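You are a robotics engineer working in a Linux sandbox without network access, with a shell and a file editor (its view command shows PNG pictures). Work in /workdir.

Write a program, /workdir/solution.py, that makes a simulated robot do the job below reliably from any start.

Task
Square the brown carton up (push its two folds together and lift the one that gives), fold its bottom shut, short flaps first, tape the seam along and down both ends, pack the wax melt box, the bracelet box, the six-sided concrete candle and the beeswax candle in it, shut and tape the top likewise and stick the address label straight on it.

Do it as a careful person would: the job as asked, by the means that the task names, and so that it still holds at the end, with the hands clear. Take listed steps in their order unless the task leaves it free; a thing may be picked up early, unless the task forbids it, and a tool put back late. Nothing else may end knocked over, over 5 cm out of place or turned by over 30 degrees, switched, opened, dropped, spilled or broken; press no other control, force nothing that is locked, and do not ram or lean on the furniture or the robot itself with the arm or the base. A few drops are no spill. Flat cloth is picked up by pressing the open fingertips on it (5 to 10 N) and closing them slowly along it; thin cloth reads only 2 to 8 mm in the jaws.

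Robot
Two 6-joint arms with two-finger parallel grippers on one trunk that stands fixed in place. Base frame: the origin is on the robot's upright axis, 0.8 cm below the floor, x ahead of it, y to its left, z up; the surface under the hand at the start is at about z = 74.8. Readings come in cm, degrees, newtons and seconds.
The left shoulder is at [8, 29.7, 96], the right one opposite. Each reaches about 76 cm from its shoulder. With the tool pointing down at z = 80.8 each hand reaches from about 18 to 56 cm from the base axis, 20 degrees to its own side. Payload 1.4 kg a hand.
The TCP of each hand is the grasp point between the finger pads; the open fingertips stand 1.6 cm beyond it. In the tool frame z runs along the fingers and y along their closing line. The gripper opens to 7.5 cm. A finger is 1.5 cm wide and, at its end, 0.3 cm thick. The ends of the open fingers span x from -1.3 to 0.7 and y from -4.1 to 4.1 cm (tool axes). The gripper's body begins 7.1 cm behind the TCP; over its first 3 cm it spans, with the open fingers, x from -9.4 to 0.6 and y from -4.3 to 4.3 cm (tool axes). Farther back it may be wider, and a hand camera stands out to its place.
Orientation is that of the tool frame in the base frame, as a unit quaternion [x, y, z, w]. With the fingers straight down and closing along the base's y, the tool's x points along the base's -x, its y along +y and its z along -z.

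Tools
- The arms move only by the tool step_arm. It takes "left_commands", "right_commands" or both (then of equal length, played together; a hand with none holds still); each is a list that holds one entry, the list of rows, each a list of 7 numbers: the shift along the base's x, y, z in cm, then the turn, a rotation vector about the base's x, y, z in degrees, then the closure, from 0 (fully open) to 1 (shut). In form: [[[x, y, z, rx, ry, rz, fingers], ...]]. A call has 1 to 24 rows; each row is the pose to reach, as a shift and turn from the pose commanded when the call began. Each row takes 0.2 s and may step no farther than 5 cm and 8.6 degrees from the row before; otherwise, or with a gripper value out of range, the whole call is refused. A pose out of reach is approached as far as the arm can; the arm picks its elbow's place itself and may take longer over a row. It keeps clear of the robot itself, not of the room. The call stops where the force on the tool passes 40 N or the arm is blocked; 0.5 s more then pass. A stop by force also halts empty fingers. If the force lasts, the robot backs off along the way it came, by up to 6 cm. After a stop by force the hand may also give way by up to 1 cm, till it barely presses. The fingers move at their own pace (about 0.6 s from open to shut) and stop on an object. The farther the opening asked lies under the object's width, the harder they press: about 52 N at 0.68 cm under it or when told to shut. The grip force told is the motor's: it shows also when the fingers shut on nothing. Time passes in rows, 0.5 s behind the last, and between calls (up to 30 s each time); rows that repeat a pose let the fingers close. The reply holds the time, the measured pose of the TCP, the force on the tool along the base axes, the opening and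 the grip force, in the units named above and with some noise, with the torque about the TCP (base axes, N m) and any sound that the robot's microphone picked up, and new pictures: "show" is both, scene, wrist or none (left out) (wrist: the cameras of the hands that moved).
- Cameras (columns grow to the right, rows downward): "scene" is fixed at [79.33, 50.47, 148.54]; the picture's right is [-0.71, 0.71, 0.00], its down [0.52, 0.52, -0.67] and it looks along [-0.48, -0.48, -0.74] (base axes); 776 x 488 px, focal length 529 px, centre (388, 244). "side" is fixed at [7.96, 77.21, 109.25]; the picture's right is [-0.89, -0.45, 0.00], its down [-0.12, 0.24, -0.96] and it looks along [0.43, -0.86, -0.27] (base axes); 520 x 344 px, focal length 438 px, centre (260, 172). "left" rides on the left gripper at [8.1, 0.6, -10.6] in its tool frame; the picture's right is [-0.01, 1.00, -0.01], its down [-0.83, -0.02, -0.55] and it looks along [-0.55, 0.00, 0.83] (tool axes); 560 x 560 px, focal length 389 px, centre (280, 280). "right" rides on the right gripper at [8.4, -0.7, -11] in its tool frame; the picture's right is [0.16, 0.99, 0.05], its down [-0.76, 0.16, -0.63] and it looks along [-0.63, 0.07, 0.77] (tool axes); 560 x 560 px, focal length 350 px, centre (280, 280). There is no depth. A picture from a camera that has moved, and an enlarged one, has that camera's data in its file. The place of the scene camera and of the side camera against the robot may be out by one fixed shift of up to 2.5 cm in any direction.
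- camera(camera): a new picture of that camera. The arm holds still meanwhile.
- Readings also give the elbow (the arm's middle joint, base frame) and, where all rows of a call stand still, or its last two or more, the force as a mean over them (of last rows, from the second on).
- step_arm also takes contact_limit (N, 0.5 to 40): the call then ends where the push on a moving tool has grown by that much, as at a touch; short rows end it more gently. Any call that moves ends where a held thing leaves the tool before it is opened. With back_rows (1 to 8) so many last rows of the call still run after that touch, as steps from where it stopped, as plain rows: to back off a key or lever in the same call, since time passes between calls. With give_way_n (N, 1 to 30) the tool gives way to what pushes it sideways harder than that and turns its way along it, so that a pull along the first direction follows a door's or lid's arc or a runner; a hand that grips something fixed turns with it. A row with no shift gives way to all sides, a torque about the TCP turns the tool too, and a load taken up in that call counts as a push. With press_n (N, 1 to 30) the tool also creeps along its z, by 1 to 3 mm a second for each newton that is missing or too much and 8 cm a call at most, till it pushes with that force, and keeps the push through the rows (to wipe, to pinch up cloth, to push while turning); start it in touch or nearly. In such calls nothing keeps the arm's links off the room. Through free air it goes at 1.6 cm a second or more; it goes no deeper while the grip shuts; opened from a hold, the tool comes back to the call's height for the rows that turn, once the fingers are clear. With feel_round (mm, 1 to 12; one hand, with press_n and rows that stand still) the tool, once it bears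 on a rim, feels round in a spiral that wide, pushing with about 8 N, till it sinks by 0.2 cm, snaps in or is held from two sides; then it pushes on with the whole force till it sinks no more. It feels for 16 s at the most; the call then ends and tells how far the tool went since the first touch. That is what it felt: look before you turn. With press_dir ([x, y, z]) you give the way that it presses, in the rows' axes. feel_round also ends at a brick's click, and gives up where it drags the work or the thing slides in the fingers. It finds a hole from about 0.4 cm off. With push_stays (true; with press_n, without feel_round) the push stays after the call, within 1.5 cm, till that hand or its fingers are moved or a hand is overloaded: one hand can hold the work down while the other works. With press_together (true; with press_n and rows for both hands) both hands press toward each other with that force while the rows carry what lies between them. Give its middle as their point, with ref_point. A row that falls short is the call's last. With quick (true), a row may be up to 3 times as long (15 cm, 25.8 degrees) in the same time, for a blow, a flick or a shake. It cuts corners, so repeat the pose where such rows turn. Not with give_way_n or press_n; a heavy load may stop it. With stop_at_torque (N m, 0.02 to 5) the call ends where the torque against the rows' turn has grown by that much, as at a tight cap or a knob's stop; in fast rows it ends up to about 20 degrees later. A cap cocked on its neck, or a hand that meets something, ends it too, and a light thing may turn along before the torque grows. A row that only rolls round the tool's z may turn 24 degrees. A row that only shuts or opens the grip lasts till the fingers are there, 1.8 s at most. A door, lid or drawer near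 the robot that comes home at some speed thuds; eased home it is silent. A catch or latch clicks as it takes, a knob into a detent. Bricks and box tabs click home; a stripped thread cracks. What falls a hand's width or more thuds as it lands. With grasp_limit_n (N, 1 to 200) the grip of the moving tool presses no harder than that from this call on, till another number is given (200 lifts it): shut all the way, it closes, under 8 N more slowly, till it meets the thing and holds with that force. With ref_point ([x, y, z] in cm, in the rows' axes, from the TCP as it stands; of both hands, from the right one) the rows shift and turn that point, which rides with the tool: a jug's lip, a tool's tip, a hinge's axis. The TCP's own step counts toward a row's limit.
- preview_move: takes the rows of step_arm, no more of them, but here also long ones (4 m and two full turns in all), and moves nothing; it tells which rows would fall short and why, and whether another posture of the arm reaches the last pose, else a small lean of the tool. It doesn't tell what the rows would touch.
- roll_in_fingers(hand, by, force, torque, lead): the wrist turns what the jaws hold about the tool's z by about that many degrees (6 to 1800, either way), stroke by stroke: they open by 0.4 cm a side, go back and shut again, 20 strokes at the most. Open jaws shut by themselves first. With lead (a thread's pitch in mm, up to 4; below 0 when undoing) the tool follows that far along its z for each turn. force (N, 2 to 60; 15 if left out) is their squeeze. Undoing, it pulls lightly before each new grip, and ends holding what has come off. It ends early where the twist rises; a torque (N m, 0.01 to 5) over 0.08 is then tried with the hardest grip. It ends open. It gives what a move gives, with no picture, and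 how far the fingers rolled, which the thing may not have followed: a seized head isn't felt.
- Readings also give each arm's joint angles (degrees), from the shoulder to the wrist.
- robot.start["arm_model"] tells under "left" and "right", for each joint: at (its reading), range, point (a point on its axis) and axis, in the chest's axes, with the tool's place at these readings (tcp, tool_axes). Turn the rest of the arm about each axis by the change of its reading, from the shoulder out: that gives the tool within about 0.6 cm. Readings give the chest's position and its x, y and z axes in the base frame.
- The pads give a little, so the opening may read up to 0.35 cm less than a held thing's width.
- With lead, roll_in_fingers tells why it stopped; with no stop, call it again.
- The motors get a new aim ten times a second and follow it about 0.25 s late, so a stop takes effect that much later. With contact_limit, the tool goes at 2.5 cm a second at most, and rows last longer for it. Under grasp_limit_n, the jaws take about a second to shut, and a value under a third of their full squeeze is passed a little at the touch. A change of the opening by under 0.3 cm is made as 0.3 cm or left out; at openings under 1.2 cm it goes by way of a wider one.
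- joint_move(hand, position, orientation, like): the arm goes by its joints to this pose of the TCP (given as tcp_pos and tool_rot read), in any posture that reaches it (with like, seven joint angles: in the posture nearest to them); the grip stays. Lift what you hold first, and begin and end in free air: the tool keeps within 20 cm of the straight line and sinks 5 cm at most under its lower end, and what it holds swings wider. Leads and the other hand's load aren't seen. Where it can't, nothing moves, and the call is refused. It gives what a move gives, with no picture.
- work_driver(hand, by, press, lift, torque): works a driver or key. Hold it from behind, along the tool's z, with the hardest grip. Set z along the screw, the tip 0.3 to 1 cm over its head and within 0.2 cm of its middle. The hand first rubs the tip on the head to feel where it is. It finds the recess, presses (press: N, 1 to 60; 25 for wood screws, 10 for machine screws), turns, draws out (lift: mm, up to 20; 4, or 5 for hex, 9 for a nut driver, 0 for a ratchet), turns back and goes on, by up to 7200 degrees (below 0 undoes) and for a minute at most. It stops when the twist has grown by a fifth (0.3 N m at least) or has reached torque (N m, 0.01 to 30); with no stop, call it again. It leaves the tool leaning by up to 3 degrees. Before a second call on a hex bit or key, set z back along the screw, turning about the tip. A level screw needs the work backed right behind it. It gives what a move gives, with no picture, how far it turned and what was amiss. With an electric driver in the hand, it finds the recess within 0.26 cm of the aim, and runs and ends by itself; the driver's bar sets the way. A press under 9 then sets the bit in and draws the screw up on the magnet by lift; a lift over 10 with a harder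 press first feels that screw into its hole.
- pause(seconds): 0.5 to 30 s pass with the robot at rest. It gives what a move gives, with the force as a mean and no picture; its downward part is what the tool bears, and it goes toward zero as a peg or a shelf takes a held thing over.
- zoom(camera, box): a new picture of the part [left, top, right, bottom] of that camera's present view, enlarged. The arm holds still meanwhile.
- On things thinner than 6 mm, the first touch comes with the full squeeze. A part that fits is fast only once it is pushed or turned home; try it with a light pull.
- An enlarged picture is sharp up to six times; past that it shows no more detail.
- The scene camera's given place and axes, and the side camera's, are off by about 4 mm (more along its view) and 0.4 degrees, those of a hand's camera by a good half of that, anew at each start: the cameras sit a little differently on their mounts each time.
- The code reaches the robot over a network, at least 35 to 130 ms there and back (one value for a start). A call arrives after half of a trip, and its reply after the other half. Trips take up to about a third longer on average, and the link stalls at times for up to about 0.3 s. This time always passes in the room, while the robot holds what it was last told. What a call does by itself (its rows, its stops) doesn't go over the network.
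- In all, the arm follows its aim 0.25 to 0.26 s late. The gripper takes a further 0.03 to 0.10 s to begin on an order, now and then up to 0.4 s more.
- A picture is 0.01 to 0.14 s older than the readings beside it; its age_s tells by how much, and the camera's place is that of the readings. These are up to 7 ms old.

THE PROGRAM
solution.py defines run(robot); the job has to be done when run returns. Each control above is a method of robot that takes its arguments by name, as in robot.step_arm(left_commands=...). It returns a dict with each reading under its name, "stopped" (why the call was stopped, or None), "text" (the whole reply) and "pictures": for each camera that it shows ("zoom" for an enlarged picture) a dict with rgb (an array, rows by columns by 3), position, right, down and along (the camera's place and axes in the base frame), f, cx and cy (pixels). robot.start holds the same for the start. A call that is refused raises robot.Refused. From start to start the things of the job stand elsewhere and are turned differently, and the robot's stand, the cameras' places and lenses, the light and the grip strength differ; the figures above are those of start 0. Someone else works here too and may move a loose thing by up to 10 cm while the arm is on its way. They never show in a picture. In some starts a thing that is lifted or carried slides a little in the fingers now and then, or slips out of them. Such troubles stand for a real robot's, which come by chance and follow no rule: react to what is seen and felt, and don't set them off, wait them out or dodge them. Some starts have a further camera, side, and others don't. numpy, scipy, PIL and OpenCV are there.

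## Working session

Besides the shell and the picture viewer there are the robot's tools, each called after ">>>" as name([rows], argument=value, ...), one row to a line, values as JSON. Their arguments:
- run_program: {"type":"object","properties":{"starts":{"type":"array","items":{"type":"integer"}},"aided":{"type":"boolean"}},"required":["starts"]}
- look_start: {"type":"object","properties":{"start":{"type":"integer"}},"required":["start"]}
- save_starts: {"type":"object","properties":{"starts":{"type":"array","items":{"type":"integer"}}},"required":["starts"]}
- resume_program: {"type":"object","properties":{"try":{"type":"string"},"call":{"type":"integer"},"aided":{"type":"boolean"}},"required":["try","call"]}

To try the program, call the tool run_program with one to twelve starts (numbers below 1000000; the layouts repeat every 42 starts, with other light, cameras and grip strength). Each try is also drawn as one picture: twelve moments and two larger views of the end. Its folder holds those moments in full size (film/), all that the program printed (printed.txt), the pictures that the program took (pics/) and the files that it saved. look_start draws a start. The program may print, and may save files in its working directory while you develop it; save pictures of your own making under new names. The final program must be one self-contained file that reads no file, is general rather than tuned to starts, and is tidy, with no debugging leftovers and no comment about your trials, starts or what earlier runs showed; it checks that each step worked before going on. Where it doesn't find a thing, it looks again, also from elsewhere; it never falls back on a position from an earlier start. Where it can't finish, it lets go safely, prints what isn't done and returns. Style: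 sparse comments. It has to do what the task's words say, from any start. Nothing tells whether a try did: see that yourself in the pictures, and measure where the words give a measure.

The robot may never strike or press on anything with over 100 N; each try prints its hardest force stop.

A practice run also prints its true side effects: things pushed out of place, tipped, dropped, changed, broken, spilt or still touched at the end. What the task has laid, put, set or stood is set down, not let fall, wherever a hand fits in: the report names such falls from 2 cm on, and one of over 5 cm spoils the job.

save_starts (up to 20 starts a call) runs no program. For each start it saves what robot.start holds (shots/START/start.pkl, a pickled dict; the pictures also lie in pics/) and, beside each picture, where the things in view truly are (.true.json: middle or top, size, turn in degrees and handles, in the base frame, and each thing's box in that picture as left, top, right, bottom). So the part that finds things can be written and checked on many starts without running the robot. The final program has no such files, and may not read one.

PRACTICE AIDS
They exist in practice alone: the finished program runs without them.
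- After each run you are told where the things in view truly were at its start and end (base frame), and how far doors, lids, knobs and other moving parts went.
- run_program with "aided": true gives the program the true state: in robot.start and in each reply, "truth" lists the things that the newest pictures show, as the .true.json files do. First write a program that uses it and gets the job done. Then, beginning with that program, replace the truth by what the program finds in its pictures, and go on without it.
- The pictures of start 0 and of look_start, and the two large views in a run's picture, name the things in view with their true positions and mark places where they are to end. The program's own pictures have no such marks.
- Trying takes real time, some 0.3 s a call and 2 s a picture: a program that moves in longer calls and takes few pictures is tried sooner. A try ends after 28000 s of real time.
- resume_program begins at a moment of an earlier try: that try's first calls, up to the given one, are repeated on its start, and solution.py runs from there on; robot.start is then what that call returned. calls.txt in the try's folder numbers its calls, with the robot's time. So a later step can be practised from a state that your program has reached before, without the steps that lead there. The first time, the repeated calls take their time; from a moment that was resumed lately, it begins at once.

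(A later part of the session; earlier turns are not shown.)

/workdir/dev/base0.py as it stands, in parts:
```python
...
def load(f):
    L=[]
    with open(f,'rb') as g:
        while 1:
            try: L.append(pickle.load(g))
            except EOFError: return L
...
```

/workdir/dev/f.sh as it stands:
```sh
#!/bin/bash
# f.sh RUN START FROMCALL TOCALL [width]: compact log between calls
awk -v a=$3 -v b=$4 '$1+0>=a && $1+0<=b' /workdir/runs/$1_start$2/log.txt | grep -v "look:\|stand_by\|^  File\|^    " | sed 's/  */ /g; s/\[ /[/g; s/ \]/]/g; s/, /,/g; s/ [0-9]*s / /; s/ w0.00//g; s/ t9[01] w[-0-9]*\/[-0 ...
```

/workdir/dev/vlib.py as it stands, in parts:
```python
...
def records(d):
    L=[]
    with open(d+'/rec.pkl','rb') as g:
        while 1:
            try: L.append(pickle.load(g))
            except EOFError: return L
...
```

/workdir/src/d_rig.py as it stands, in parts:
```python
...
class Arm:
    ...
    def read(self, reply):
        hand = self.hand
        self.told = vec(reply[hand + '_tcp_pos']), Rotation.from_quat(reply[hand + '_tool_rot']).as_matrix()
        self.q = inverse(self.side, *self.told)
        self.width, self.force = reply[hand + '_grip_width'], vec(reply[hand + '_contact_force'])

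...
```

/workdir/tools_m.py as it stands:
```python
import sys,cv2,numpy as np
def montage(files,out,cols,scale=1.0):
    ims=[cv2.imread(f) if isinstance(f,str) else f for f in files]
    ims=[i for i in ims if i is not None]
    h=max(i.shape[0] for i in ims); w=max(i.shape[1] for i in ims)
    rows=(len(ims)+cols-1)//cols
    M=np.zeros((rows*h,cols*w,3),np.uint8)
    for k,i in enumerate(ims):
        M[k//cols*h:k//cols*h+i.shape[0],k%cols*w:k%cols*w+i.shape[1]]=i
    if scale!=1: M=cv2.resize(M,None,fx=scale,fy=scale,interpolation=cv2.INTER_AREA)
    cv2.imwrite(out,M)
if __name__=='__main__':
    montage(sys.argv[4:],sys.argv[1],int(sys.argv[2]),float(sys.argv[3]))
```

```bash
cd /workdir && dev/f.sh 076 45 428 470 170 's/ C\[.*T[-0-9,]*//'; echo; dev/f.sh 076 47 530 565 170 's/ C\[.*T[-0-9,]*//'
```

```text
428 pack_one:2043 L[43.3 -0.6 89.4] F[1 0 -4] w6.05 m11 
431 see concrete candle 0.61 [43.53 -0.52 75.7 60.26 0. 0. 1.02] ERR[-0.4 -0.3 -0.] 0 k0.99
431 packed [-6.93 -0.65 0.7 -4.77] [-6.87 -0.5 0.7 0.]
434 see beeswax candle 0.69 [40.92 43.26 75. 0.13 0. 0. 0.99] ERR[-0.4 -0.2 -0.] -4 k0.97
434 pack beeswax candle [-3.2 1.4 0.7 190.] flaw 0.6 pick 0.0 [34. 27. 19. 9.] [0.78 0.73 1.4 2.58] 15.0 0.0 0.0 0.0
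435 pick:1156 L[40.6 43.2 85.] F[7 1 0] w6.05 m17 
436 see beeswax candle 0.61 [40.71 43.65 75. 1.32 0. 0. 0.99] ERR[-0.6 0.1 -0.] -3 k0.97
436 see beeswax candle 0.64 [40.79 43.53 75. 1.82 0. 0. 0.99] ERR[-0.5 0. -0.] -2 k0.97
437 pick:1160 L[40.5 43.5 80.] F[-1 0 2] w6.05 m41 
438 take:1129 L[40.6 43.5 79.8] F[-1 0 2] w4.28 m41 
439 pick:1163 L[40.7 43.5 85.4] F[0 1 -4] w4.28 m45 
441 pack_one:2027 L[43.2 3.8 92.4] F[0 0 2] w4.28 m10 
442 watch 0.62 [45.9 6.3 75. 65.6 91.4 0.5 -64.1 0.7 -59.9 90.] ERR[-0.4 -0.1 0.2] 1
443 inhand beeswax candle 0.59 [-0. -0. -0.5 0.1 -0.2 0.] ERR[-0.3 -0.1 -0.1] 13 k0.97
444 refine 0.5693098039215686 [-0.02 -0.27 0. -0.37 -0.01 0.57 0.9 2.61 0. 0.] ERR[-0.4 -0.3 0.2] 0
445 pack_one:2038 L[43.1 3.8 91.9] F[0 0 2] w4.28 m11 
446 settle:1124 L[43.2 3.8 91.6] F[-4 3 -1] w4.28 m11 
447 pack_one:2040 L[43.4 4.5 81.3] F[0 2 4] w4.17 m33 
448 release:1140 L[43.5 4. 81.2] F[0 0 3] w5.15 m33 
449 pack_one:2043 L[43.7 3.9 91.4] F[1 0 -1] w5.15 m11 
452 see beeswax candle 0.26 [42.11 3.66 75.7 254.86 0. 0. 0.99] ERR[-0.1 -1. 1.7] 9 k0.97
452 !!TROUBLE the beeswax candle is not where it was set down
457 watch 0.61 [45.6 3.8 75. 66.3 91.5 -0.7 -64.4 1.8 -62.5 90.] ERR[-0.3 -0.1 0.2] 0
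459 == 10 fold_top_short_flaps
464 watch 0.62 [45.7 3.9 75. 66.5 91.2 -1.5 -64.4 1.5 -63. 90.] ERR[-0.2 -0. 0.2] 1
466 crease_long_flap:1661 R[51.4 -0.6 95.8] F[-7 -5 -2] w5.04 m19 
467 crease_long_flap:1662 R[52.7 1.8 90.] F[0 -1 2] w5.04 m35 
468 crease_long_flap:1663 R[53. 1.9 89.8] F[-11 -6 0] w0.28 m35 
469 crease_long_flap:1666 R[53.5 1.9 89.7] F[11 4 3] w0.28 m-1 
470 crease_long_flap:1667 R[53.3 1.7 89.4] F[12 6 0] w3.98 m20 

532 see beeswax candle 0.55 [27.98 29.89 74.66 -1.89 0. 0. 1.03] ERR[-0.9 0.1 -0.1] 1 k0.96
532 pack beeswax candle [-1.4 0.4 0.7 -55.] flaw 1.9 pick 0.0 [34. 27. 19. 10.] [0.97 0.26 0.79 1.93] -5.0 0.0 0.0 0.0
533 pick:1156 L[27.6 29.6 84.8] F[4 0 0] w6.31 m18 
534 see beeswax candle 0.57 [27.96 29.83 74.66 -2.37 0. 0. 1.03] ERR[-0.9 0. -0.1] 1 k0.96
534 see beeswax candle 0.6 [27.94 29.85 74.66 -1.54 0. 0. 1.03] ERR[-1. 0.1 -0.1] 1 k0.96
535 pick:1160 L[27.7 29.7 79.6] F[0 -2 3] w6.31 m22 
536 take:1129 L[27.7 29.7 79.6] F[-2 -2 0] w4.42 m22 
537 pick:1163 L[27.8 29.6 85.3] F[0 0 -5] w4.42 m28 
539 pack_one:2027 L[40.3 9.8 92.3] F[1 -1 1] w4.42 m8 
540 watch 0.6 [41.5 11.7 74.7 69.8 92.1 1.8 -68.5 3.4 -65.8 90.] ERR[-0.7 -0.2 0.2] -0
541 inhand beeswax candle 0.46 [-0.1 -0. 0.2 -0.1 0.6 0.] ERR[-0.9 -0.1 0.1] -13 k0.96
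542 refine 0.5208207642031172 [-0.14 0.19 0. -0.32 0.69 0.08 0.99 1.17 0. 0.] ERR[-0.9 -0. 0.2] -1
543 pack_one:2038 L[40.2 10.2 90.9] F[-3 0 -1] w4.42 m13 
544 settle:1124 L[40.5 10.4 90.9] F[-9 2 -2] w4.42 m13 
545 pack_one:2040 L[39.7 9.2 81.3] F[-3 -4 10] w4.39 m34 
546 release:1140 L[40.6 10.4 80.5] F[-1 -1 3] w5.40 m34 
547 pack_one:2043 L[40.7 10.4 90.6] F[0 0 -4] w5.40 m13 
550 see beeswax candle 0.4 [39.56 9.92 75.36 14.62 0. 0. 1.03] ERR[-1. 0.1 -1.4] -4 k0.96
550 !!TROUBLE the beeswax candle is not where it was set down
555 watch 0.59 [41.6 12. 74.7 69.6 92.1 1.5 -68.6 4.2 -65. 90.] ERR[-0.6 0.1 0.2] -0
557 == 10 fold_top_short_flaps
562 watch 0.6 [41.6 12. 74.7 69.4 92.5 1.7 -67.9 4.2 -65.3 90.] ERR[-0.6 0.1 0.2] -1
564 crease_long_flap:1661 R[33.8 13.1 95.1] F[5 7 2] w4.99 m18 
565 crease_long_flap:1662 R[34.7 15.5 89.6] F[0 -1 3] w4.99 m44 
```

```bash
cd /workdir && cat dev/vlib.py | head -40; grep -n "^GOODS" -A5 src/*.py; python3 - <<'EOF'
import pickle
def recs(d):
    f=open(d+'/rec.pkl','rb')
    while True:
        try: yield pickle.load(f)
        except EOFError: return
for d,a,b in (('runs/076_start45',445,458),('runs/076_start47',543,557)):
    print(d)
    for n,tool,k,r in recs(d):
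        if a<=n<=b:
            T={t['name']:t for t in r.get('truth',[])}
            print(n,tool,[(x[:5],T[x]['centre'],T[x]['tilt']) for x in ('beeswax candle','six-sided concrete candle','brown carton') if x in T], r.get('heard',''))
    last=None
    for n,tool,k,r in recs(d):
        if n>b:
            T={t['name']:t for t in r.get('truth',[])}
            if 'beeswax candle' in T and (last is None or abs(T['beeswax candle']['tilt']-last)>10):
                last=T['beeswax candle']['tilt']; print('   ',n,T['beeswax candle']['centre'],last)
EOF
ls runs/076_start47/pics | grep "^54[0-9]\|^550"
```

```text
import pickle,sys,glob,time,os,json
sys.path.insert(0,'/workdir')
from tools_m import montage
for f in sorted(glob.glob('/workdir/src/[a-z]_*.py'))+['/workdir/dev/h.py']: exec(compile(open(f).read(),f,'exec'))
Rig.move=_move
def log(*a): print(DEV['n'],*a)
def bright(rgb):
    g=np.log(0.5)/np.log(np.clip(rgb.mean()/255,.1,.5)); return (255*(rgb[...,::-1]/255.)**g).astype(np.uint8)
def draw(v,shapes,tag='',screens=()):
    im=bright(v.rgb); im[~v.free]=im[~v.free]*[1,.6,.6]
    for shape in shapes:
        i,j,t=v.samples(shape,screens,5); V=corners(shape)
        for u in v.project(V[i]+t*(V[j]-V[i])): cv2.circle(im,tuple(int(a) for a in np.clip(u*8,-1e5,1e5)),7,(0,255,0),-1,cv2.LINE_AA,3)
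    cv2.putText(im,tag,(5,25),0,.8,(0,255,255),2); return im
def crop(v,shape,size=380,pad=12,tag=''):
    u=v.project(corners(shape)); c=(u.min(0)+u.max(0))/2; r=(u.max(0)-u.min(0)).max()/2+pad; k=size/2/r
    im=cv2.warpAffine(bright(v.rgb),np.array([[k,0,size/2-k*c[0]],[0,k,size/2-k*c[1]]]),(size,size),flags=cv2.INTER_CUBIC)
    i,j,t=v.samples(shape,(),7/k); V=corners(shape)
    for u in (v.project(V[i]+t*(V[j]-V[i]))-c)*k+size/2: cv2.circle(im,tuple(int(a) for a in np.clip(u*8,-1e5,1e5)),8,(0,255,0),-1,cv2.LINE_AA,3)
    cv2.putText(im,tag,(3,16),0,.5,(0,255,255),1); return im
def true_flat(T):
    C=T['brown carton']; c=vec(C['centre']); return vec(c[0],c[1],c[2]-.18,C['yaw'],2.1)
def records(d):
    L=[]
    with open(d+'/rec.pkl','rb') as g:
        while 1:
            try: L.append(pickle.load(g))
            except EOFError: return L
import functools
@functools.cache
def pic_files(d):
    F=sorted((f for f in glob.glob(d+'/pics/*.png') if '/000_' not in f),key=lambda f:int(os.path.basename(f).split('_')[0]))
    N=[x[0] for x in records(d) if x[1] in('camera','zoom')]; assert len(F)>=len(N),(len(F),len(N)); return dict(zip(N,F[len(F)-len(N):]))
class Fake:
    """Kinematic stand-in; with a run folder it replays that run's pictures and the readings before them."""
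    Refused=KeyError
    def __init__(s,start=None,d=None,after=0):
        s.d=d; s.start=start or (pickle.load(open(d+'/start.pkl','rb')) if not after else None); s.L=[x for x in records(d) if x[0]>after] if d else None; s.rig=None; s.truth={}
    def state(s):
        r={'stopped':None,'heard':'rip'}
src/e_survey.py:7:GOODS = (('wax melt box', box_parts, (8.62, 5.27, 2.64), 180),
src/e_survey.py-8-         ('bracelet box', box_parts, (7.61, 5.58, 3.04), 180),
src/e_survey.py-9-         ('concrete candle', hex_parts, (5.77, 5., 4.31), 60),
src/e_survey.py-10-         ('beeswax candle', pillar_parts, (4.21, 4.21, 7.6), 15))
src/e_survey.py-11-
src/e_survey.py-12-
runs/076_start45
445 step_arm [('beesw', [43.4, 3.7, 90.6], 1), ('six-s', [43.9, -0.2, 77.9], 0), ('brown', [39.2, 9.4, 80.4], 90)] 
446 step_arm [('beesw', [43.4, 3.7, 90.3], 1), ('six-s', [43.9, -0.2, 77.9], 0), ('brown', [39.2, 9.4, 80.4], 90)] 
447 step_arm [('beesw', [43.6, 3.8, 81.6], 52), ('six-s', [43.8, -2.8, 77.9], 0), ('brown', [39.1, 6.8, 80.4], 90)] 
448 step_arm [('beesw', [42.1, 4.7, 77.8], 90), ('six-s', [43.7, -2.8, 77.9], 0), ('brown', [38.8, 6.8, 80.4], 90)] 
449 step_arm [('beesw', [42.2, 4.7, 77.8], 90), ('six-s', [43.7, -2.8, 77.9], 0), ('brown', [38.8, 6.8, 80.4], 90)] 
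450 camera [('beesw', [42.2, 4.7, 77.8], 90), ('six-s', [43.7, -2.8, 77.9], 0), ('brown', [38.8, 6.8, 80.4], 90)] 
451 step_arm [('beesw', [42.2, 4.7, 77.8], 90), ('six-s', [43.7, -2.8, 77.9], 0), ('brown', [38.8, 6.8, 80.4], 90)] 
452 camera [('beesw', [42.2, 4.7, 77.8], 90), ('six-s', [43.7, -2.8, 77.9], 0), ('brown', [38.8, 6.8, 80.4], 90)] 
453 step_arm [('beesw', [42.2, 4.7, 77.8], 90), ('six-s', [43.7, -2.8, 77.9], 0), ('brown', [38.8, 6.8, 80.4], 90)] 
454 camera [('beesw', [42.2, 4.7, 77.8], 90), ('six-s', [43.7, -2.8, 77.9], 0), ('brown', [38.8, 6.8, 80.4], 90)] 
455 step_arm [('beesw', [42.2, 4.7, 77.8], 90), ('six-s', [43.7, -2.8, 77.9], 0), ('brown', [38.8, 6.8, 80.4], 90)] 
456 camera [('beesw', [42.2, 4.7, 77.8], 90), ('six-s', [43.7, -2.8, 77.9], 0), ('brown', [38.8, 6.8, 80.4], 90)] 
457 zoom [('beesw', [42.2, 4.7, 77.8], 90), ('six-s', [43.7, -2.8, 77.9], 0), ('brown', [38.8, 6.8, 80.4], 90)] 
458 step_arm [('beesw', [42.2, 4.7, 77.8], 90), ('six-s', [43.7, -2.8, 77.9], 0), ('brown', [38.8, 6.8, 80.4], 90)] 
    459 [42.2, 4.7, 77.8] 90
runs/076_start47
543 step_arm [('beesw', [41.1, 10.5, 90.0], 0), ('six-s', [40.4, 5.2, 77.7], 0), ('brown', [34.9, 14.3, 80.1], 90)] 
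544 step_arm [('beesw', [41.4, 10.7, 90.0], 1), ('six-s', [40.4, 5.2, 77.7], 0), ('brown', [34.9, 14.3, 80.1], 90)] 
545 step_arm [('beesw', [40.8, 9.6, 80.9], 20), ('six-s', [40.5, 4.9, 77.7], 0), ('brown', [34.9, 14.3, 80.1], 90)] 
546 step_arm [('beesw', [40.6, 9.8, 80.7], 34), ('six-s', [40.5, 4.9, 77.7], 0), ('brown', [34.9, 14.3, 80.1], 90)] 
547 step_arm [('beesw', [40.6, 9.8, 80.7], 34), ('six-s', [40.5, 4.9, 77.7], 0), ('brown', [34.9, 14.3, 80.1], 90)] 
548 camera [('beesw', [40.6, 9.8, 80.7], 34), ('six-s', [40.5, 4.9, 77.7], 0), ('brown', [34.9, 14.3, 80.1], 90)] 
549 step_arm [('beesw', [40.6, 9.8, 80.7], 34), ('six-s', [40.5, 4.9, 77.7], 0), ('brown', [34.9, 14.3, 80.1], 90)] 
550 camera [('beesw', [40.6, 9.8, 80.7], 34), ('six-s', [40.5, 4.9, 77.7], 0), ('brown', [34.9, 14.3, 80.1], 90)] 
551 step_arm [('beesw', [40.6, 9.8, 80.7], 34), ('six-s', [40.5, 4.9, 77.7], 0), ('brown', [34.9, 14.3, 80.1], 90)] 
552 camera [('beesw', [40.6, 9.8, 80.7], 34), ('six-s', [40.5, 4.9, 77.7], 0), ('brown', [34.9, 14.3, 80.1], 90)] 
553 step_arm [('beesw', [40.6, 9.8, 80.7], 34), ('six-s', [40.5, 4.9, 77.7], 0), ('brown', [34.9, 14.3, 80.1], 90)] 
554 camera [('beesw', [40.6, 9.8, 80.7], 34), ('six-s', [40.5, 4.9, 77.7], 0), ('brown', [34.9, 14.3, 80.1], 90)] 
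555 zoom [('beesw', [40.6, 9.8, 80.7], 34), ('six-s', [40.5, 4.9, 77.7], 0), ('brown', [34.9, 14.3, 80.1], 90)] 
556 step_arm [('beesw', [40.6, 9.8, 80.7], 34), ('six-s', [40.5, 4.9, 77.7], 0), ('brown', [34.9, 14.3, 80.1], 90)] 
557 pause [('beesw', [40.6, 9.8, 80.7], 34), ('six-s', [40.5, 4.9, 77.7], 0), ('brown', [34.9, 14.3, 80.1], 90)] 
    558 [40.6, 9.8, 80.7] 34
    590 [40.3, 10.9, 80.0] 45
    647 [43.1, -2.6, 77.5] 90
543_zoom.json
543_zoom.png
544_left.json
544_left.png
545_left.json
545_left.png
```

```bash
cd /workdir && dev/f.sh 076 42 362 412 150 's/ C\[.*T[-0-9,]*//' | grep -v " take:\| release:"; grep "bracelet" runs/076_start45/log.txt | head -3
```

```text
364 see concrete candle 0.69 [38.89 31.34 74.98 127.68 0. 0. 1.01] ERR[-0. -0.2 0.1] -1 k0.99
364 shift concrete candle [40. 44. 74.98 150.] flaw 3.2 price 0.1 [16. 20. 23. 26.] 45.0 0.0
364 coax 0.06900366248211419 270.0 0.0 30.0 -60.0 60.0 -125.35475907024497
365 coax:1276 L[43.2 34.9 80.6] F[-1 0 3] m16 
366 coax:1277 L[39.8 32. 81.1] F[0 -1 -2] m33 
369 see concrete candle 0.67 [37.08 29.18 74.98 142.78 0. 0. 1.01] ERR[0.1 -0.1 0.1] -0 k0.99
369 shift concrete candle [42. 44. 74.98 165.] flaw 3.2 price 0.1 [4. 9. 22. 26.] 40.0 0.0
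369 coax 0.24866572543570112 270.0 0.25 10.0 20.0 30.0 -144.2973844381829
370 coax:1276 L[39. 34.5 80.5] F[-2 0 2] m33 
371 coax:1277 L[36.6 31.1 81.1] F[1 -1 -4] m23 
374 see concrete candle 0.69 [35.73 26.61 74.98 160.45 0. 0. 1.01] ERR[-0.1 -0.2 0.1] -1 k0.99
374 shift concrete candle [30. 26. 74.98 135.] flaw 8.8 price 0.1 [16. 16. 15. 20.] 0.0 0.0
374 coax 2.0021250503163497 270.0 0.0 10.0 20.0 60.0 -166.95802512657443
375 coax:1276 L[37.1 31.9 80.4] F[-4 -1 1] m24 
376 coax:1277 L[36.2 27.8 81.1] F[-1 -2 -2] m18 
379 see concrete candle 0.65 [34.68 23.91 74.98 171.34 0. 0. 1.01] ERR[0.1 -0.1 0.1] 0 k0.99
379 shift concrete candle [42. 44. 74.98 210.] flaw 8.6 price 0.1 [9. 13. 24. 27.] 50.0 0.0
379 coax 1.805971753870094 270.0 0.25 20.0 -40.0 -60.0 -183.33605362317851
381 coax:1276 L[33.9 29.6 80.3] F[0 1 1] m3 
382 coax:1277 L[33.5 25.3 81.1] F[0 0 -5] m2 
385 see concrete candle 0.61 [35.52 23.33 74.98 186.27 0. 0. 1.01] ERR[0.1 0. 0.1] 0 k0.99
385 shift concrete candle [46. 38. 74.98 225.] flaw 13.6 price 0.1 [8. 13. 29. 33.] 35.0 0.0
385 coax 5.538136795303206 210.0 0.25 20.0 20.0 60.0 -199.00526384161523
385 !!TROUBLE the concrete candle is out of reach
390 watch 0.63 [41.8 10.9 75. 66.4 92.5 -0.1 -65.9 5.3 -63.2 90.] ERR[0.5 -0.2 0.3] 0
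394 see concrete candle 0.63 [35.68 23.39 74.98 186.8 0. 0. 1.01] ERR[0.3 0.1 0.1] 1 k0.99
394 pack concrete candle [-6.89 -1. 0.7 -250.] flaw 0.0 pick 12.9 [28. 28. 28. 28.] [1.21 1.18 1.26 2.26] 0.0 0.0 0.0 -11.0
396 pick:1156 L[37.2 22. 83.9] F[0 2 19] w7.02 m26 
397 see concrete candle 0.7 [35.22 23.21 74.98 185.46 0. 0. 1.01] ERR[-0.1 -0.1 0.1] -1 k0.99
397 see concrete candle 0.7 [35.41 23.33 74.98 185.54 0. 0. 1.01] ERR[0.1 0. 0.1] -0 k0.99
398 pick:1160 !!STOP stopped in row 8 (left hand): the force on the tool changed by as much as was asked; the commanded pose now lies on the row's lin
398 !!TROUBLE stopped in row 8 (left hand): the force on the tool changed by as much as was asked; the commanded pose now lies on the row's line,as fa
399 withdraw:2176 L[34.7 18.4 97.4] F[2 1 -3] w7.02 m16 
405 watch 0.62 [42.6 11.8 75. 66.9 92.3 16.6 -65.1 5.2 -62.9 90.] ERR[0.3 -0.1 0.3] -0
409 see concrete candle 0.64 [35.37 23.27 74.98 186.65 0. 0. 1.01] ERR[0.2 -0.1 0.1] -0 k0.99
409 pack concrete candle [-6.89 -1.5 0.7 -240.] flaw 3.5 pick 15.0 [21. 21. 21. 21.] [-0.11 1.05 0.34 1.56] -5.0 0.0 0.0 -6.0
410 pick:1156 L[34.7 23.1 83.] F[-4 0 1] w7.02 m23 
411 see concrete candle 0.7 [35.36 23.21 74.98 186.29 0. 0. 1.01] ERR[0.2 -0.2 0.1] -1 k0.99
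411 see concrete candle 0.71 [35.38 23.26 74.98 186.43 0. 0. 1.01] ERR[0.2 -0.1 0.1] -1 k0.99
412 pick:1160 L[34.9 22.9 77.6] F[-1 0 3] w7.02 m32 
42 66s bracelet box 0.65 [ 56.65  24.73  75.   102.94   0.     0.     0.92] ERR[-0.5 -0.2  0.1] -0 k1.00
59 101s see bracelet box 0.75 [ 56.81  24.97  75.   103.09   0.     0.     0.92] ERR[-0.4  0.1  0.1] 0 k1.00
59 101s shift bracelet box [ 56.  34.  75. 105.] flaw 0.0 price 0.0 [10. 10. 19. 19.] -10.0 0.0
```

```bash
cd /workdir && dev/f.sh 076 47 57 72 170 's/ C\[.*T[-0-9,]*//'; echo; dev/f.sh 076 47 240 300 200 | grep -v roller
```

```text
58 see tape gun 0.7 [48.67 -19.84 77.56 14.74 0. 0. 1.] ERR[-0.8 -0. 0.1] -0
58 shift tape gun [38. -38. 77.56 285.] flaw 0.0 price 0.0 [17. 20. 14. 18.] 35.0 0.0
59 pick:1156 R[43.9 -22.8 80.9] F[6 -1 -1] w4.99 m20 
60 see tape gun 0.6 [48.72 -19.65 77.56 14.77 0. 0. 1.] ERR[-0.8 0.1 0.1] -0
60 see tape gun 0.66 [48.73 -19.73 77.56 14.84 0. 0. 1.] ERR[-0.8 0.1 0.1] -0
61 pick:1160 R[44.2 -22.8 75.6] F[0 0 4] w4.99 m17 
62 take:1129 R[44.3 -22.8 75.6] F[0 0 2] w2.18 m17 
63 pick:1163 R[44.7 -22.9 81.9] F[3 1 -9] w2.18 m21 
64 put:1192 !!STOP stopped in row 24 (right hand): the force on the tool passed its limit at 43 N 
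64 !!TROUBLE stopped in row 24 (right hand): the force on the tool passed its limit at 43 N 
65 withdraw:2176 R[45.1 -23.2 94.5] F[1 -1 -9] w2.18 m22 
67 put:1192 R[34.6 -33.4 81.] F[-2 0 -2] w2.18 m18 
69 inhand tape gun 0.64 [-0.9 -0.1 -0.3 -0. 15.5 0.2] ERR[-0.9 0.1 -0.3] -16
70 put:1194 R[35. -34.3 76.3] F[-1 -2 0] w2.18 m14 
71 release:1140 R[35.6 -35.1 77.1] F[2 1 0] w4.99 m14 
72 put:1196 R[35.3 -34.6 81.7] F[0 -1 -4] w4.99 m17 
72 site [42. 10. 74.66 -100.] flaw 0.0 cost 0.8 [32. 26. 19. 10.] [28. 48. 34. 21. 26. 25.]

240 roll:1796 R[27.7 -14.5 103.] F[-11 -1 -6] w2.18 m15 C[46.4,3.2,87.5] y-146 B91,94,90,90 T-,-,-1,- 
241 roll:1796 R[30. -12.7 105.] F[-12 -2 -7] w2.18 m21 C[46.4,3.2,87.5] y-145 B91,94,90,90 T-,-,-1,- snap
242 roll:1796 R[31.7 -11.5 106.2] F[-11 -3 -6] w2.18 m18 C[46.4,3.2,87.5] y-145 B91,94,90,90 T-,-,-1,- 
243 roll:1796 R[26.7 -14.5 104.8] F[6 -2 -4] w2.18 m10 C[46.5,3.2,87.5] y-145 B91,94,90,90 T-,-,-2,- 
244 tape:1819 L[42.4 8.1 98.7] F[8 -5 3] m23 C[46.2,3.6,87.5] y-145 B91,94,90,90 T-,-,1,- 
245 put:1192 !!STOP stopped in row 22 (right hand): the held thing left the tool; the commanded pose is now the measured one R[34.7 -32.9 84.3] F[0 0 0] m11 C[46.2,3.6,87.5] y-145 B91,94,90,90 T-,-0,1
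245 !!TROUBLE stopped in row 22 (right hand): the held thing left the tool; the commanded pose is now the measured one
246 release:1140 R[34.7 -32.9 84.3] F[0 0 1] w4.01 m20 C[46.2,3.6,87.5] y-145 B91,94,90,90 T-,-0,1,- 
252 watch 0.5 [49.7 -3. 74.7 34.9 87.9 68.1 90. 86.7 97.4 0.] ERR[-0.7 -0.1 -0.] -0 C[46.2,3.6,87.5] y-145 B91,94,90,90 T-,-0,1,-
253 lower_right_flap:1714 R[50.1 -9.4 97.] F[-3 -2 -1] m0 C[46.2,3.6,87.5] y-145 B91,94,90,90 T-,-0,-,6 
254 lower_right_flap:1715 R[48.7 -8. 92.8] F[-1 -3 26] m6 C[46.1,3.7,87.5] y-145 B91,94,90,90 T-,-0,-,4 
257 watch 0.5 [49.4 -2.8 74.7 34.8 87.1 68.6 90.1 91.2 89. 0.] ERR[-0.7 0. -0.] -0 C[46.0,3.7,87.5] y-145 B91,94,90,90 T-,-0,-,4
258 fold_left_flap:1723 L[42.1 5.6 98.6] F[5 -2 0] m29 C[46.0,3.7,87.5] y-145 B91,94,90,90 T-,-0,-,4 
260 fold_left_flap:1724 L[49.6 -5.8 92.6] F[1 0 16] m32 gap0.9 C[46.0,3.7,87.5] y-145 B91,94,90,90 T-,-0,-,4 
261 fold_left_flap:1726 R[50.4 -12. 102.5] F[11 1 4] m4 C[46.2,3.5,87.5] y-145 B91,94,90,90 T-,-0,-,6 
262 fold_left_flap:1727 L[49.3 -5.9 92.6] F[2 -2 22] m31 C[46.1,3.6,87.5] y-145 B91,94,90,90 T-,-0,-,6 
265 watch 0.5 [49.6 -3. 74.7 34.9 86.2 93.3 87.9 53.4 96.5 0.] ERR[-0.5 -0. -0.] -0 C[46.1,3.6,87.5] y-145 B91,94,90,90 T-,-0,-,5
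265 !!TROUBLE the long flaps are not shut
266 withdraw:2176 L[46.2 -1.1 102.7] F[5 -4 0] m28 C[46.2,3.5,87.5] y-145 B91,94,90,90 T-,-0,0,- 
271 watch 0.45 [49.4 -2.9 74.7 34.5 87.4 92.2 81.1 5.1 87.2 0.] ERR[-0.8 0.1 -0.] -1 C[46.2,3.5,87.5] y-145 B91,94,90,90 T-,-0,0,-
271 watch 0.45 [49.4 -2.9 74.7 34.6 87.3 110.1 89.5 5. 87.2 0.] ERR[-0.8 0.1 -0.] -0 C[46.2,3.5,87.5] y-145 B91,94,90,90 T-,-0,0,-
271 watch 0.45 [49.4 -2.9 74.7 34.6 87.3 110.3 101.9 5. 87. 0.] ERR[-0.9 0.1 -0.] -0 C[46.2,3.5,87.5] y-145 B91,94,90,90 T-,-0,0,-
271 site [49. -2. 74.66 30.] flaw 0.0 cost 0.2 [34. 15. 30.] [52. 43. 13. 27. 26. 18. 15. 15. 15. 15. 14. 9. 19.]
272 plough_right_flap:1682 L[40.7 4. 90.7] F[3 -3 -3] w6.77 m12 C[46.2,3.5,87.5] y-145 B91,94,90,90 T-,-0,0,- 
273 plough_right_flap:1683 L[41.9 1.4 91.] F[-5 4 0] w6.77 m20 C[46.2,3.5,87.5] y-145 B91,94,90,90 T-,-0,0,- 
274 plough_right_flap:1684 R[51.9 -14.6 98.7] F[-11 1 -4] m11 C[46.1,3.5,87.5] y-145 B91,94,90,90 T-,-0,0,- 
275 plough_right_flap:1685 R[47.9 -9.1 97.8] F[11 1 2] m19 C[46.1,3.5,87.5] y-145 B91,94,90,90 T-,-0,0,- 
276 plough_right_flap:1686 R[46.7 -8. 93.] F[-8 2 11] m39 C[46.9,2.5,87.5] y-145 B91,94,90,90 T-,-0,-2,14 
277 plough_right_flap:1687 L[40.4 4.4 92.3] F[4 -3 -2] w6.77 m14 C[46.9,2.5,87.5] y-145 B91,94,90,90 T-,-0,-2,14 
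278 plough_right_flap:1688 R[48.5 -8.1 92.7] F[-3 -4 26] m4 C[45.9,3.9,87.5] y-145 B91,94,90,90 T-,-,6,2 
281 watch 0.47 [49.3 -2.6 74.7 35.2 86.9 67.8 90.6 82.7 90. 0.] ERR[-0.7 0. -0.] 0 C[45.9,3.9,87.5] y-145 B91,94,90,90 T-,-0,-,2
281 watch 0.47 [49.3 -2.6 74.7 35.2 86.9 67.8 90.6 82.7 90.1 0.] ERR[-0.7 0. -0.] 0 C[45.9,3.9,87.5] y-145 B91,94,90,90 T-,-0,-,2
281 watch 0.47 [49.3 -2.6 74.7 35.2 86.9 67.8 90.6 82.7 89.3 0.] ERR[-0.7 0. -0.] 0 C[45.9,3.9,87.5] y-145 B91,94,90,90 T-,-0,-,2
282 fold_left_flap:1723 L[41.8 5.6 98.8] F[5 -3 2] m30 C[45.8,3.9,87.5] y-145 B91,94,90,90 T-,-0,-,2 
284 fold_left_flap:1724 L[49.6 -5.5 92.6] F[0 0 19] m31 gap1.3 C[45.8,3.9,87.5] y-145 B91,94,90,90 T-,-0,-,2 
285 fold_left_flap:1726 R[49.8 -12. 102.6] F[5 0 1] m-2 C[46.3,3.3,87.5] y-145 B91,94,90,90 T-,-,0,8 
286 fold_left_flap:1727 L[49.3 -5.7 92.2] F[1 -1 22] m31 C[46.3,3.3,87.5] y-145 B91,94,90,90 T-,-0,-,8 
289 watch 0.53 [49.9 -3.3 74.7 35. 87. 87.4 89. 62.7 84.4 0.] ERR[-0.5 -0. -0.] -0 C[46.3,3.3,87.5] y-145 B91,94,90,90 T-,-0,-,8
289 !!TROUBLE the long flaps are not shut
290 withdraw:2176 L[46.1 -1. 99.3] F[5 -3 -3] m24 C[46.0,3.6,87.5] y-145 B91,94,90,90 T-,-0,1,- 
295 watch 0.47 [49.4 -2.9 74.7 34.6 86.9 108.7 96.6 2.9 86.3 0.] ERR[-0.6 0. -0.] -0 C[46.0,3.6,87.5] y-145 B91,94,90,90 T-,-0,1,-
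295 watch 0.47 [49.4 -2.9 74.7 34.6 86.8 108.6 109.2 2.9 86.7 0.] ERR[-0.6 0. -0.] -0 C[46.0,3.6,87.5] y-145 B91,94,90,90 T-,-0,1,-
295 watch 0.47 [49.4 -2.9 74.7 34.6 86.8 108.6 96.6 2.9 86.3 0.] ERR[-0.6 0. -0.] -0 C[46.0,3.6,87.5] y-145 B91,94,90,90 T-,-0,1,-
295 site [48. -2. 74.66 33.] flaw 0.0 cost 0.3 [31. 11. 33.] [53. 42. 11. 25. 29. 21. 15. 13. 15. 15. 14. 14. 12.]
297 carry:1644 R[52.1 -9.9 102.6] F[3 1 2] w4.97 m19 C[46.0,3.6,87.5] y-145 B91,94,90,90 T-,-0,-,6 
298 carry:1645 R[54.4 -8.5 96.6] F[-1 0 2] w4.97 m50 C[46.0,3.6,87.5] y-145 B91,94,90,90 T-,-0,-,6 
299 take:1129 R[54.6 -8.5 96.6] F[-8 -3 -3] m50 C[46.0,3.6,87.5] y-145 B91,94,90,90 T-,-0,-,6 
300 take:1131 R[54.5 -8.5 96.6] F[0 0 2] w5.04 m50 C[46.0,3.6,87.5] y-145 B91,94,90,90 T-,-0,-,6 
300 !!TROUBLE the carton is not in the fingers
```

```bash
cd /workdir && dev/f.sh 076 47 753 775 170 's/ C\[.*T[-0-9,]*//'; grep "gun\|table" runs/076_start47/log.txt | sed 's/  */ /g' | sed -n '1,2p;7,22p' | cut -c1-120; sed -n '/def watch(/,/def carry/p' src/g_carton.py; sed -n '/def choose_site/,/def make_room/p' src/g_carton.py
```

```text
753 == 15 put_gun_back
756 see tape gun 0.69 [28.73 -33.31 77.56 291.7 0. 0. 1.] ERR[-0.8 0.1 0.1] -0
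756 shift tape gun [47.58 -23.93 77.56 -5.3] flaw 0.0 price 1.3 [9. 13. 26. 17.] -15.0 0.0
757 pick:1156 R[24.7 -28.9 81.4] F[-1 -1 3] w5.02 m13 
758 see tape gun 0.61 [28.64 -33.52 77.56 291.53 0. 0. 1.] ERR[-0.9 -0.1 0.1] -0
758 see tape gun 0.7 [28.68 -33.45 77.56 291.36 0. 0. 1.] ERR[-0.8 -0. 0.1] -1
759 pick:1160 !!STOP stopped in row 8 (right hand): the force on the tool changed by as much as was asked; the commanded pose now lies on the row's line,as far along as t
759 !!TROUBLE stopped in row 8 (right hand): the force on the tool changed by as much as was asked; the commanded pose now lies on the row's line,as far along as the tool
760 withdraw:2176 R[25.1 -28.6 86.3] F[1 1 -2] w5.02 m10 
766 watch 0.43 [48.5 -2.4 74.7 41. 91.7 90. 90. 90. 90. 90.] ERR[-0.6 0.1 0.2] -0
770 see tape gun 0.69 [28.66 -33.54 77.56 291.34 0. 0. 1.] ERR[-0.8 -0.1 0.1] -1
770 shift tape gun [45.58 -25.93 77.56 4.7] flaw 0.0 price 1.5 [9. 13. 29. 20.] -15.0 0.0
771 pick:1156 R[24.7 -29.3 81.2] F[5 -1 -1] w5.02 m13 
772 see tape gun 0.57 [28.62 -33.71 77.56 291.24 0. 0. 1.] ERR[-0.9 -0.3 0.1] -1
772 see tape gun 0.66 [28.61 -33.71 77.56 291.09 0. 0. 1.] ERR[-0.9 -0.3 0.1] -1
773 pick:1160 !!STOP stopped in row 8 (right hand): the force on the tool changed by as much as was asked; the commanded pose now lies on the row's line,as far along as t
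773 !!TROUBLE stopped in row 8 (right hand): the force on the tool changed by as much as was asked; the commanded pose now lies on the row's line,as far along as the tool
774 withdraw:2176 R[24.9 -28.9 89.2] F[1 1 -3] w5.02 m10 
40 66s table 0.7087616099071209 [19.46 -1.32 74.66 2.01]
40 66s tape gun 0.72 [ 48.58 -19.93 77.56 14.7 0. 0. 1. ] ERR[-0.9 -0.1 0.1] -0
69 124s inhand tape gun 0.64 [-0.9 -0.1 -0.3 -0. 15.5 0.2] ERR[-0.9 0.1 -0.3] -16
203 412s see tape gun 0.67 [ 37.59 -37.87 77.56 287.37 0. 0. 1. ] ERR[-1. 0. 0.1] -1
205 417s see tape gun 0.66 [ 38.05 -38.11 77.56 287.02 0. 0. 1. ] ERR[-0.6 -0.2 0.1] -1
205 417s see tape gun 0.69 [ 37.85 -38.01 77.56 286.95 0. 0. 1. ] ERR[-0.8 -0.1 0.1] -1
212 432s inhand tape gun 0.3 [ 0.3 0.1 -0.2 -0. -12.7 -0.9] ERR[-0.4 -0.5 1. ] -30
327 704s see tape gun 0.67 [ 28.9 -32.71 77.56 289.99 0. 0. 1. ] ERR[-0.8 0.1 0.1] -0
329 708s see tape gun 0.64 [ 28.96 -32.95 77.56 290.09 0. 0. 1. ] ERR[-0.7 -0.1 0.1] 0
329 708s see tape gun 0.67 [ 28.91 -32.85 77.56 289.91 0. 0. 1. ] ERR[-0.8 -0. 0.1] -0
336 723s inhand tape gun 0.49 [ 0.1 -0.4 0.4 0.9 -2.2 -1.8] ERR[-0.4 -0.4 0.1] -33
372 792s inhand tape gun 0.59 [-0.2 0.3 -0.4 -1.2 3.4 1.4] ERR[-1. 0.1 -0.1] -22
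656 1355s see tape gun 0.66 [ 28.6 -33.02 77.56 289.57 0. 0. 1. ] ERR[-1. -0. 0.1] -0
659 1362s see tape gun 0.6 [ 28.95 -33.18 77.56 289.68 0. 0. 1. ] ERR[-0.6 -0.2 0.1] -0
659 1362s see tape gun 0.65 [ 28.72 -33.13 77.56 289.37 0. 0. 1. ] ERR[-0.9 -0.1 0.1] -1
666 1379s inhand tape gun 0.5 [ 0.1 -0.2 0.2 0.8 -0.9 -1.4] ERR[-0.4 -0.2 0. ] -39
702 1450s inhand tape gun 0.52 [-0.8 0.1 -0.1 -0.7 11.8 1.5] ERR[-1.2 0.1 -0.1] -21
753 1564s == 15 put_gun_back
    def watch(self, *arms):
        """Measures the standing carton's place and flaps."""
        carton, rig = self.carton, self.rig
        target, best = carton.x[:3] + rim_height(carton.x) * Z, Fit(0, None, None)
        views = [rig.look(arm, target, 32, 50) for arm in arms] + [rig.scene(carton.middle, 22)]
        spread, enough = (TAPED_SPREAD, .32) if self.taped else (STANDING_SPREAD, .4)
        loose = range(4) if arms and not self.taped else ()
        for reach, yaws in ((0, ()), (14, range(-24, 25, 6)), (21, range(-90, 90, 8))):
            guesses = search(standing_carton, carton.x, reach, yaws, views, 1.5, 3) if reach else [carton.x]
            _, x, places = best_fit(standing_carton, guesses, spread, views, window=1.5)
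            for view, place in zip(views, places):
                view.eye, view.R = place
            for flap in loose:
                options = [np.r_[x[:5 + flap], angle, x[6 + flap:]] for angle in np.r_[x[5 + flap], -72:110:5]]
                x = max(options, key=lambda x: flap_evidence(x, flap, views) - min(abs(x - carton.x)[5 + flap], 30) / 600)
            found = fit(standing_carton, x, spread, views, .6)
            log('watch', round(found.evidence, 2), found.x.round(1), miss(carton, found.x), flaps())
            best = max(best, found, key=lambda found: found.evidence)
            if best.evidence > enough + .07:
                break
        if best.evidence < enough:
            raise Failed('the carton is not standing as it should')
        carton.x = best.x
        return views

    def bend_short_flaps(self, furthest, seconds):
        carton, arms = self.carton, self.rig.arms
        rim, paths = rim_height(carton.x) - BOARD, {}
        for arm, flap in zip(arms, (FAR_FLAP, NEAR_FLAP)):
            angle, push = carton.x[flap], partial(push_short_flap, arm.side, rim)
            self.go(arm, carton.x, push(angle - 25, 0, 9.5))
            paths[arm] = [push(angle - 14, 0, 6.5)] + [push(a, min(6, (a - angle) / 12), np.interp(a, (40, 110), (5.5, 4.3)))
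                                                       for a in np.linspace(angle, furthest, 9)]
        self.play(carton.x, paths, .8)
        self.rig.wait(seconds)
        back = ((.8 * furthest, 3, 4.3), (.57 * furthest, 0, 4.5), (25, 0, 8))
        self.play(carton.x, {arm: [push_short_flap(arm.side, rim, *stage) for stage in back] for arm in arms})
        carton.x[[NEAR_FLAP, FAR_FLAP]] = .61 * furthest
        self.watch(*arms)
        return carton.x[[NEAR_FLAP, FAR_FLAP]].min()

    def fold_short_flaps(self):
        """Bends them far past level, so that they stay level when let go."""
        self.watch(*self.rig.arms)
        self.clear_long_flaps()
        if not any(self.bend_short_flaps(*bend) > 82 for bend in ((148, 8), (158, 12), (168, 20))):
            raise Failed('the short flaps do not stay folded')

    def carry(self, goal):
    def choose_site(self, sites, cost, outline, aims, ignore=()):
        """The best site for work on the carton, which there covers the outline."""
        others = self.screens(self.carton, *ignore)
        points = seen_from_base(sites[:, None], Aim(outline, np.eye(3))).point
        cost = cost + 2 * lack(self.inset(points).min(1), 2.5) + lack(clearance(points + Z, 0, others), 3)
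        series = {arm: postures(arm, sites, own) for arm, own in aims.items()}
        best, flaw = self.rig.choose(series, cost, 2, opening=2, shape=others, alone=True)
        log('site', sites[best], 'flaw %.1f cost %.1f' % (flaw, cost[best]), *[margin(q[best]).round() for q in series.values()])
        return sites[best]

    def sites(self, xs, ys, yaws):
        return np.stack(grid(xs, ys, [self.level], yaws), -1)

    def drag_way(self, goal, fraction):
        """Where the flat carton is on its way to the goal: it moves off first and turns later."""
        start = self.carton.x
        yaw = start[3] + wrap(goal[..., 3] - start[3]) * fraction ** 1.5
        a, b = (x[..., :3] + SHORT / 2 * toward(x[..., 3]) for x in (start, goal))
        middle = b + (a - b) * (1 - fraction) ** 1.5
        return np.concatenate([middle - SHORT / 2 * toward(yaw), yaw[..., None]], -1)

    def swept(self, goal, fractions):
        x, y = grid(np.linspace(-LONG / 2, LONG / 2 + SHORT, 15), np.linspace(-1, 1, 11) * (TALL / 2 + FLAP))
        sheet = Aim(np.c_[x, y, 0 * x + 1], np.eye(3))
        return np.concatenate([seen_from_base(self.drag_way(goal, f)[..., None, :], sheet).point for f in fractions], -2)

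    def make_room(self):
```

```bash
cd /workdir && python3 - <<'EOF'
exec(open('dev/vlib.py').read())
for n,tool,k,r in records('runs/076_start47'):
    if n in(63,64,245,758,759):
        T={t['name']:t for t in r.get('truth',[])}
        print(n,r['right_tcp_pos'],r['right_contact_force'],r['right_torque'],r['right_joint angles'],r['right_elbow'],[(x[:8],T[x]['centre'],T[x]['tilt'],T[x]['yaw']) for x in T if 'gun' in x or 'label' in x or 'dispens' in x], r.get('heard',''))
        if n==64: print(np.array(k['right_commands'][0])[::4,:6].round(1)); print(r['text'][:600])
EOF
cat runs/076_start47/printed.txt | tail -3
```

```text
63 [44.47, -22.66, 84.03] [2.8, 1.2, -8.7] [-0.15, 0.16, -0.04] [9.7, 13.1, 0.0, 131.3, -4.4, 86.9, -2.2] [13.9, -28.59, 121.69] [('address ', [57.2, -42.5, 82.1], 0, -85.0), ('red tape', [49.7, -19.8, 83.5], 1, 15.0), ('label fe', [59.7, -42.2, 78.3], 0, -85.0)] 
64 [47.38, -21.79, 89.59] [-5.8, 4.6, 4.1] [-0.76, -0.56, 0.4] [12.1, 6.9, 0.0, 130.6, -1.1, 106.3, 73.2] [11.01, -28.9, 122.19] [('address ', [57.2, -42.5, 82.1], 0, -85.0), ('red tape', [52.4, -24.9, 89.2], 34, -43.0), ('label fe', [59.7, -42.3, 78.3], 0, -85.0)] 
[[ -0.1  -0.3   0.1   1.4   0.9  -5.4]
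 [ -0.2  -1.3   0.7   7.2   1.8 -26.8]
 [  0.1  -2.6   1.7  13.6  -1.1 -47.5]
 [  0.7  -4.2   3.2  21.   -7.9 -66.8]
 [  1.2  -6.2   5.3  29.8 -18.6 -83.6]
 [ -4.8  -9.3   0.1  16.6  -6.5 -87.7]]
time_s: 118.2
left_tcp_pos: [28.58, 41.8, 102.38]
left_tool_rot: [-0.267, 0.939, 0.038, 0.213]
left_contact_force: [-0.3, 0.1, -0.8]
left_torque: [-0.02, -0.01, 0.01]
left_grip_width: 7.49
left_grip_force: 0.0
left_joint angles: [-29.0, -16.5, 0.0, 109.5, 62.0, 88.6, 2.9]
left_elbow: [1.2, 27.31, 121.31]
right_tcp_pos: [47.38, -21.79, 89.59]
right_tool_rot: [0.513, 0.764, 0.153, 0.36]
right_contact_force: [-5.8, 4.6, 4.1]
right_torque: [-0.76, -0.56, 0.4]
right_grip_width: 2.38
right_grip_force: 50.6
right_joint angles: [12.1, 6.9, 0.0, 130.6, -1.1, 106.3, 73.2]
right_elbow: [11.01, -28.9, 122
245 [35.37, -31.63, 85.81] [0.4, 0.0, -0.1] [-0.01, 0.0, 0.0] [9.2, 3.7, 0.0, 132.2, 33.6, 126.2, 82.0] [9.68, -29.4, 122.3] [('address ', [57.2, -42.5, 82.1], 0, -85.0), ('red tape', [29.7, -32.8, 77.5], 0, -70.0)] 
FAILED 15 put_gun_back Failed("stopped in row 8 (right hand): the force on the tool changed by as much as was asked; the commanded pose now lies on the row's line, as far along as the tool got")
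cpu 131 s, 347 MBTraceback (most recent call last):
  File "<stdin>", line 5, in <module>
KeyError: 'right_tcp_pos'
```

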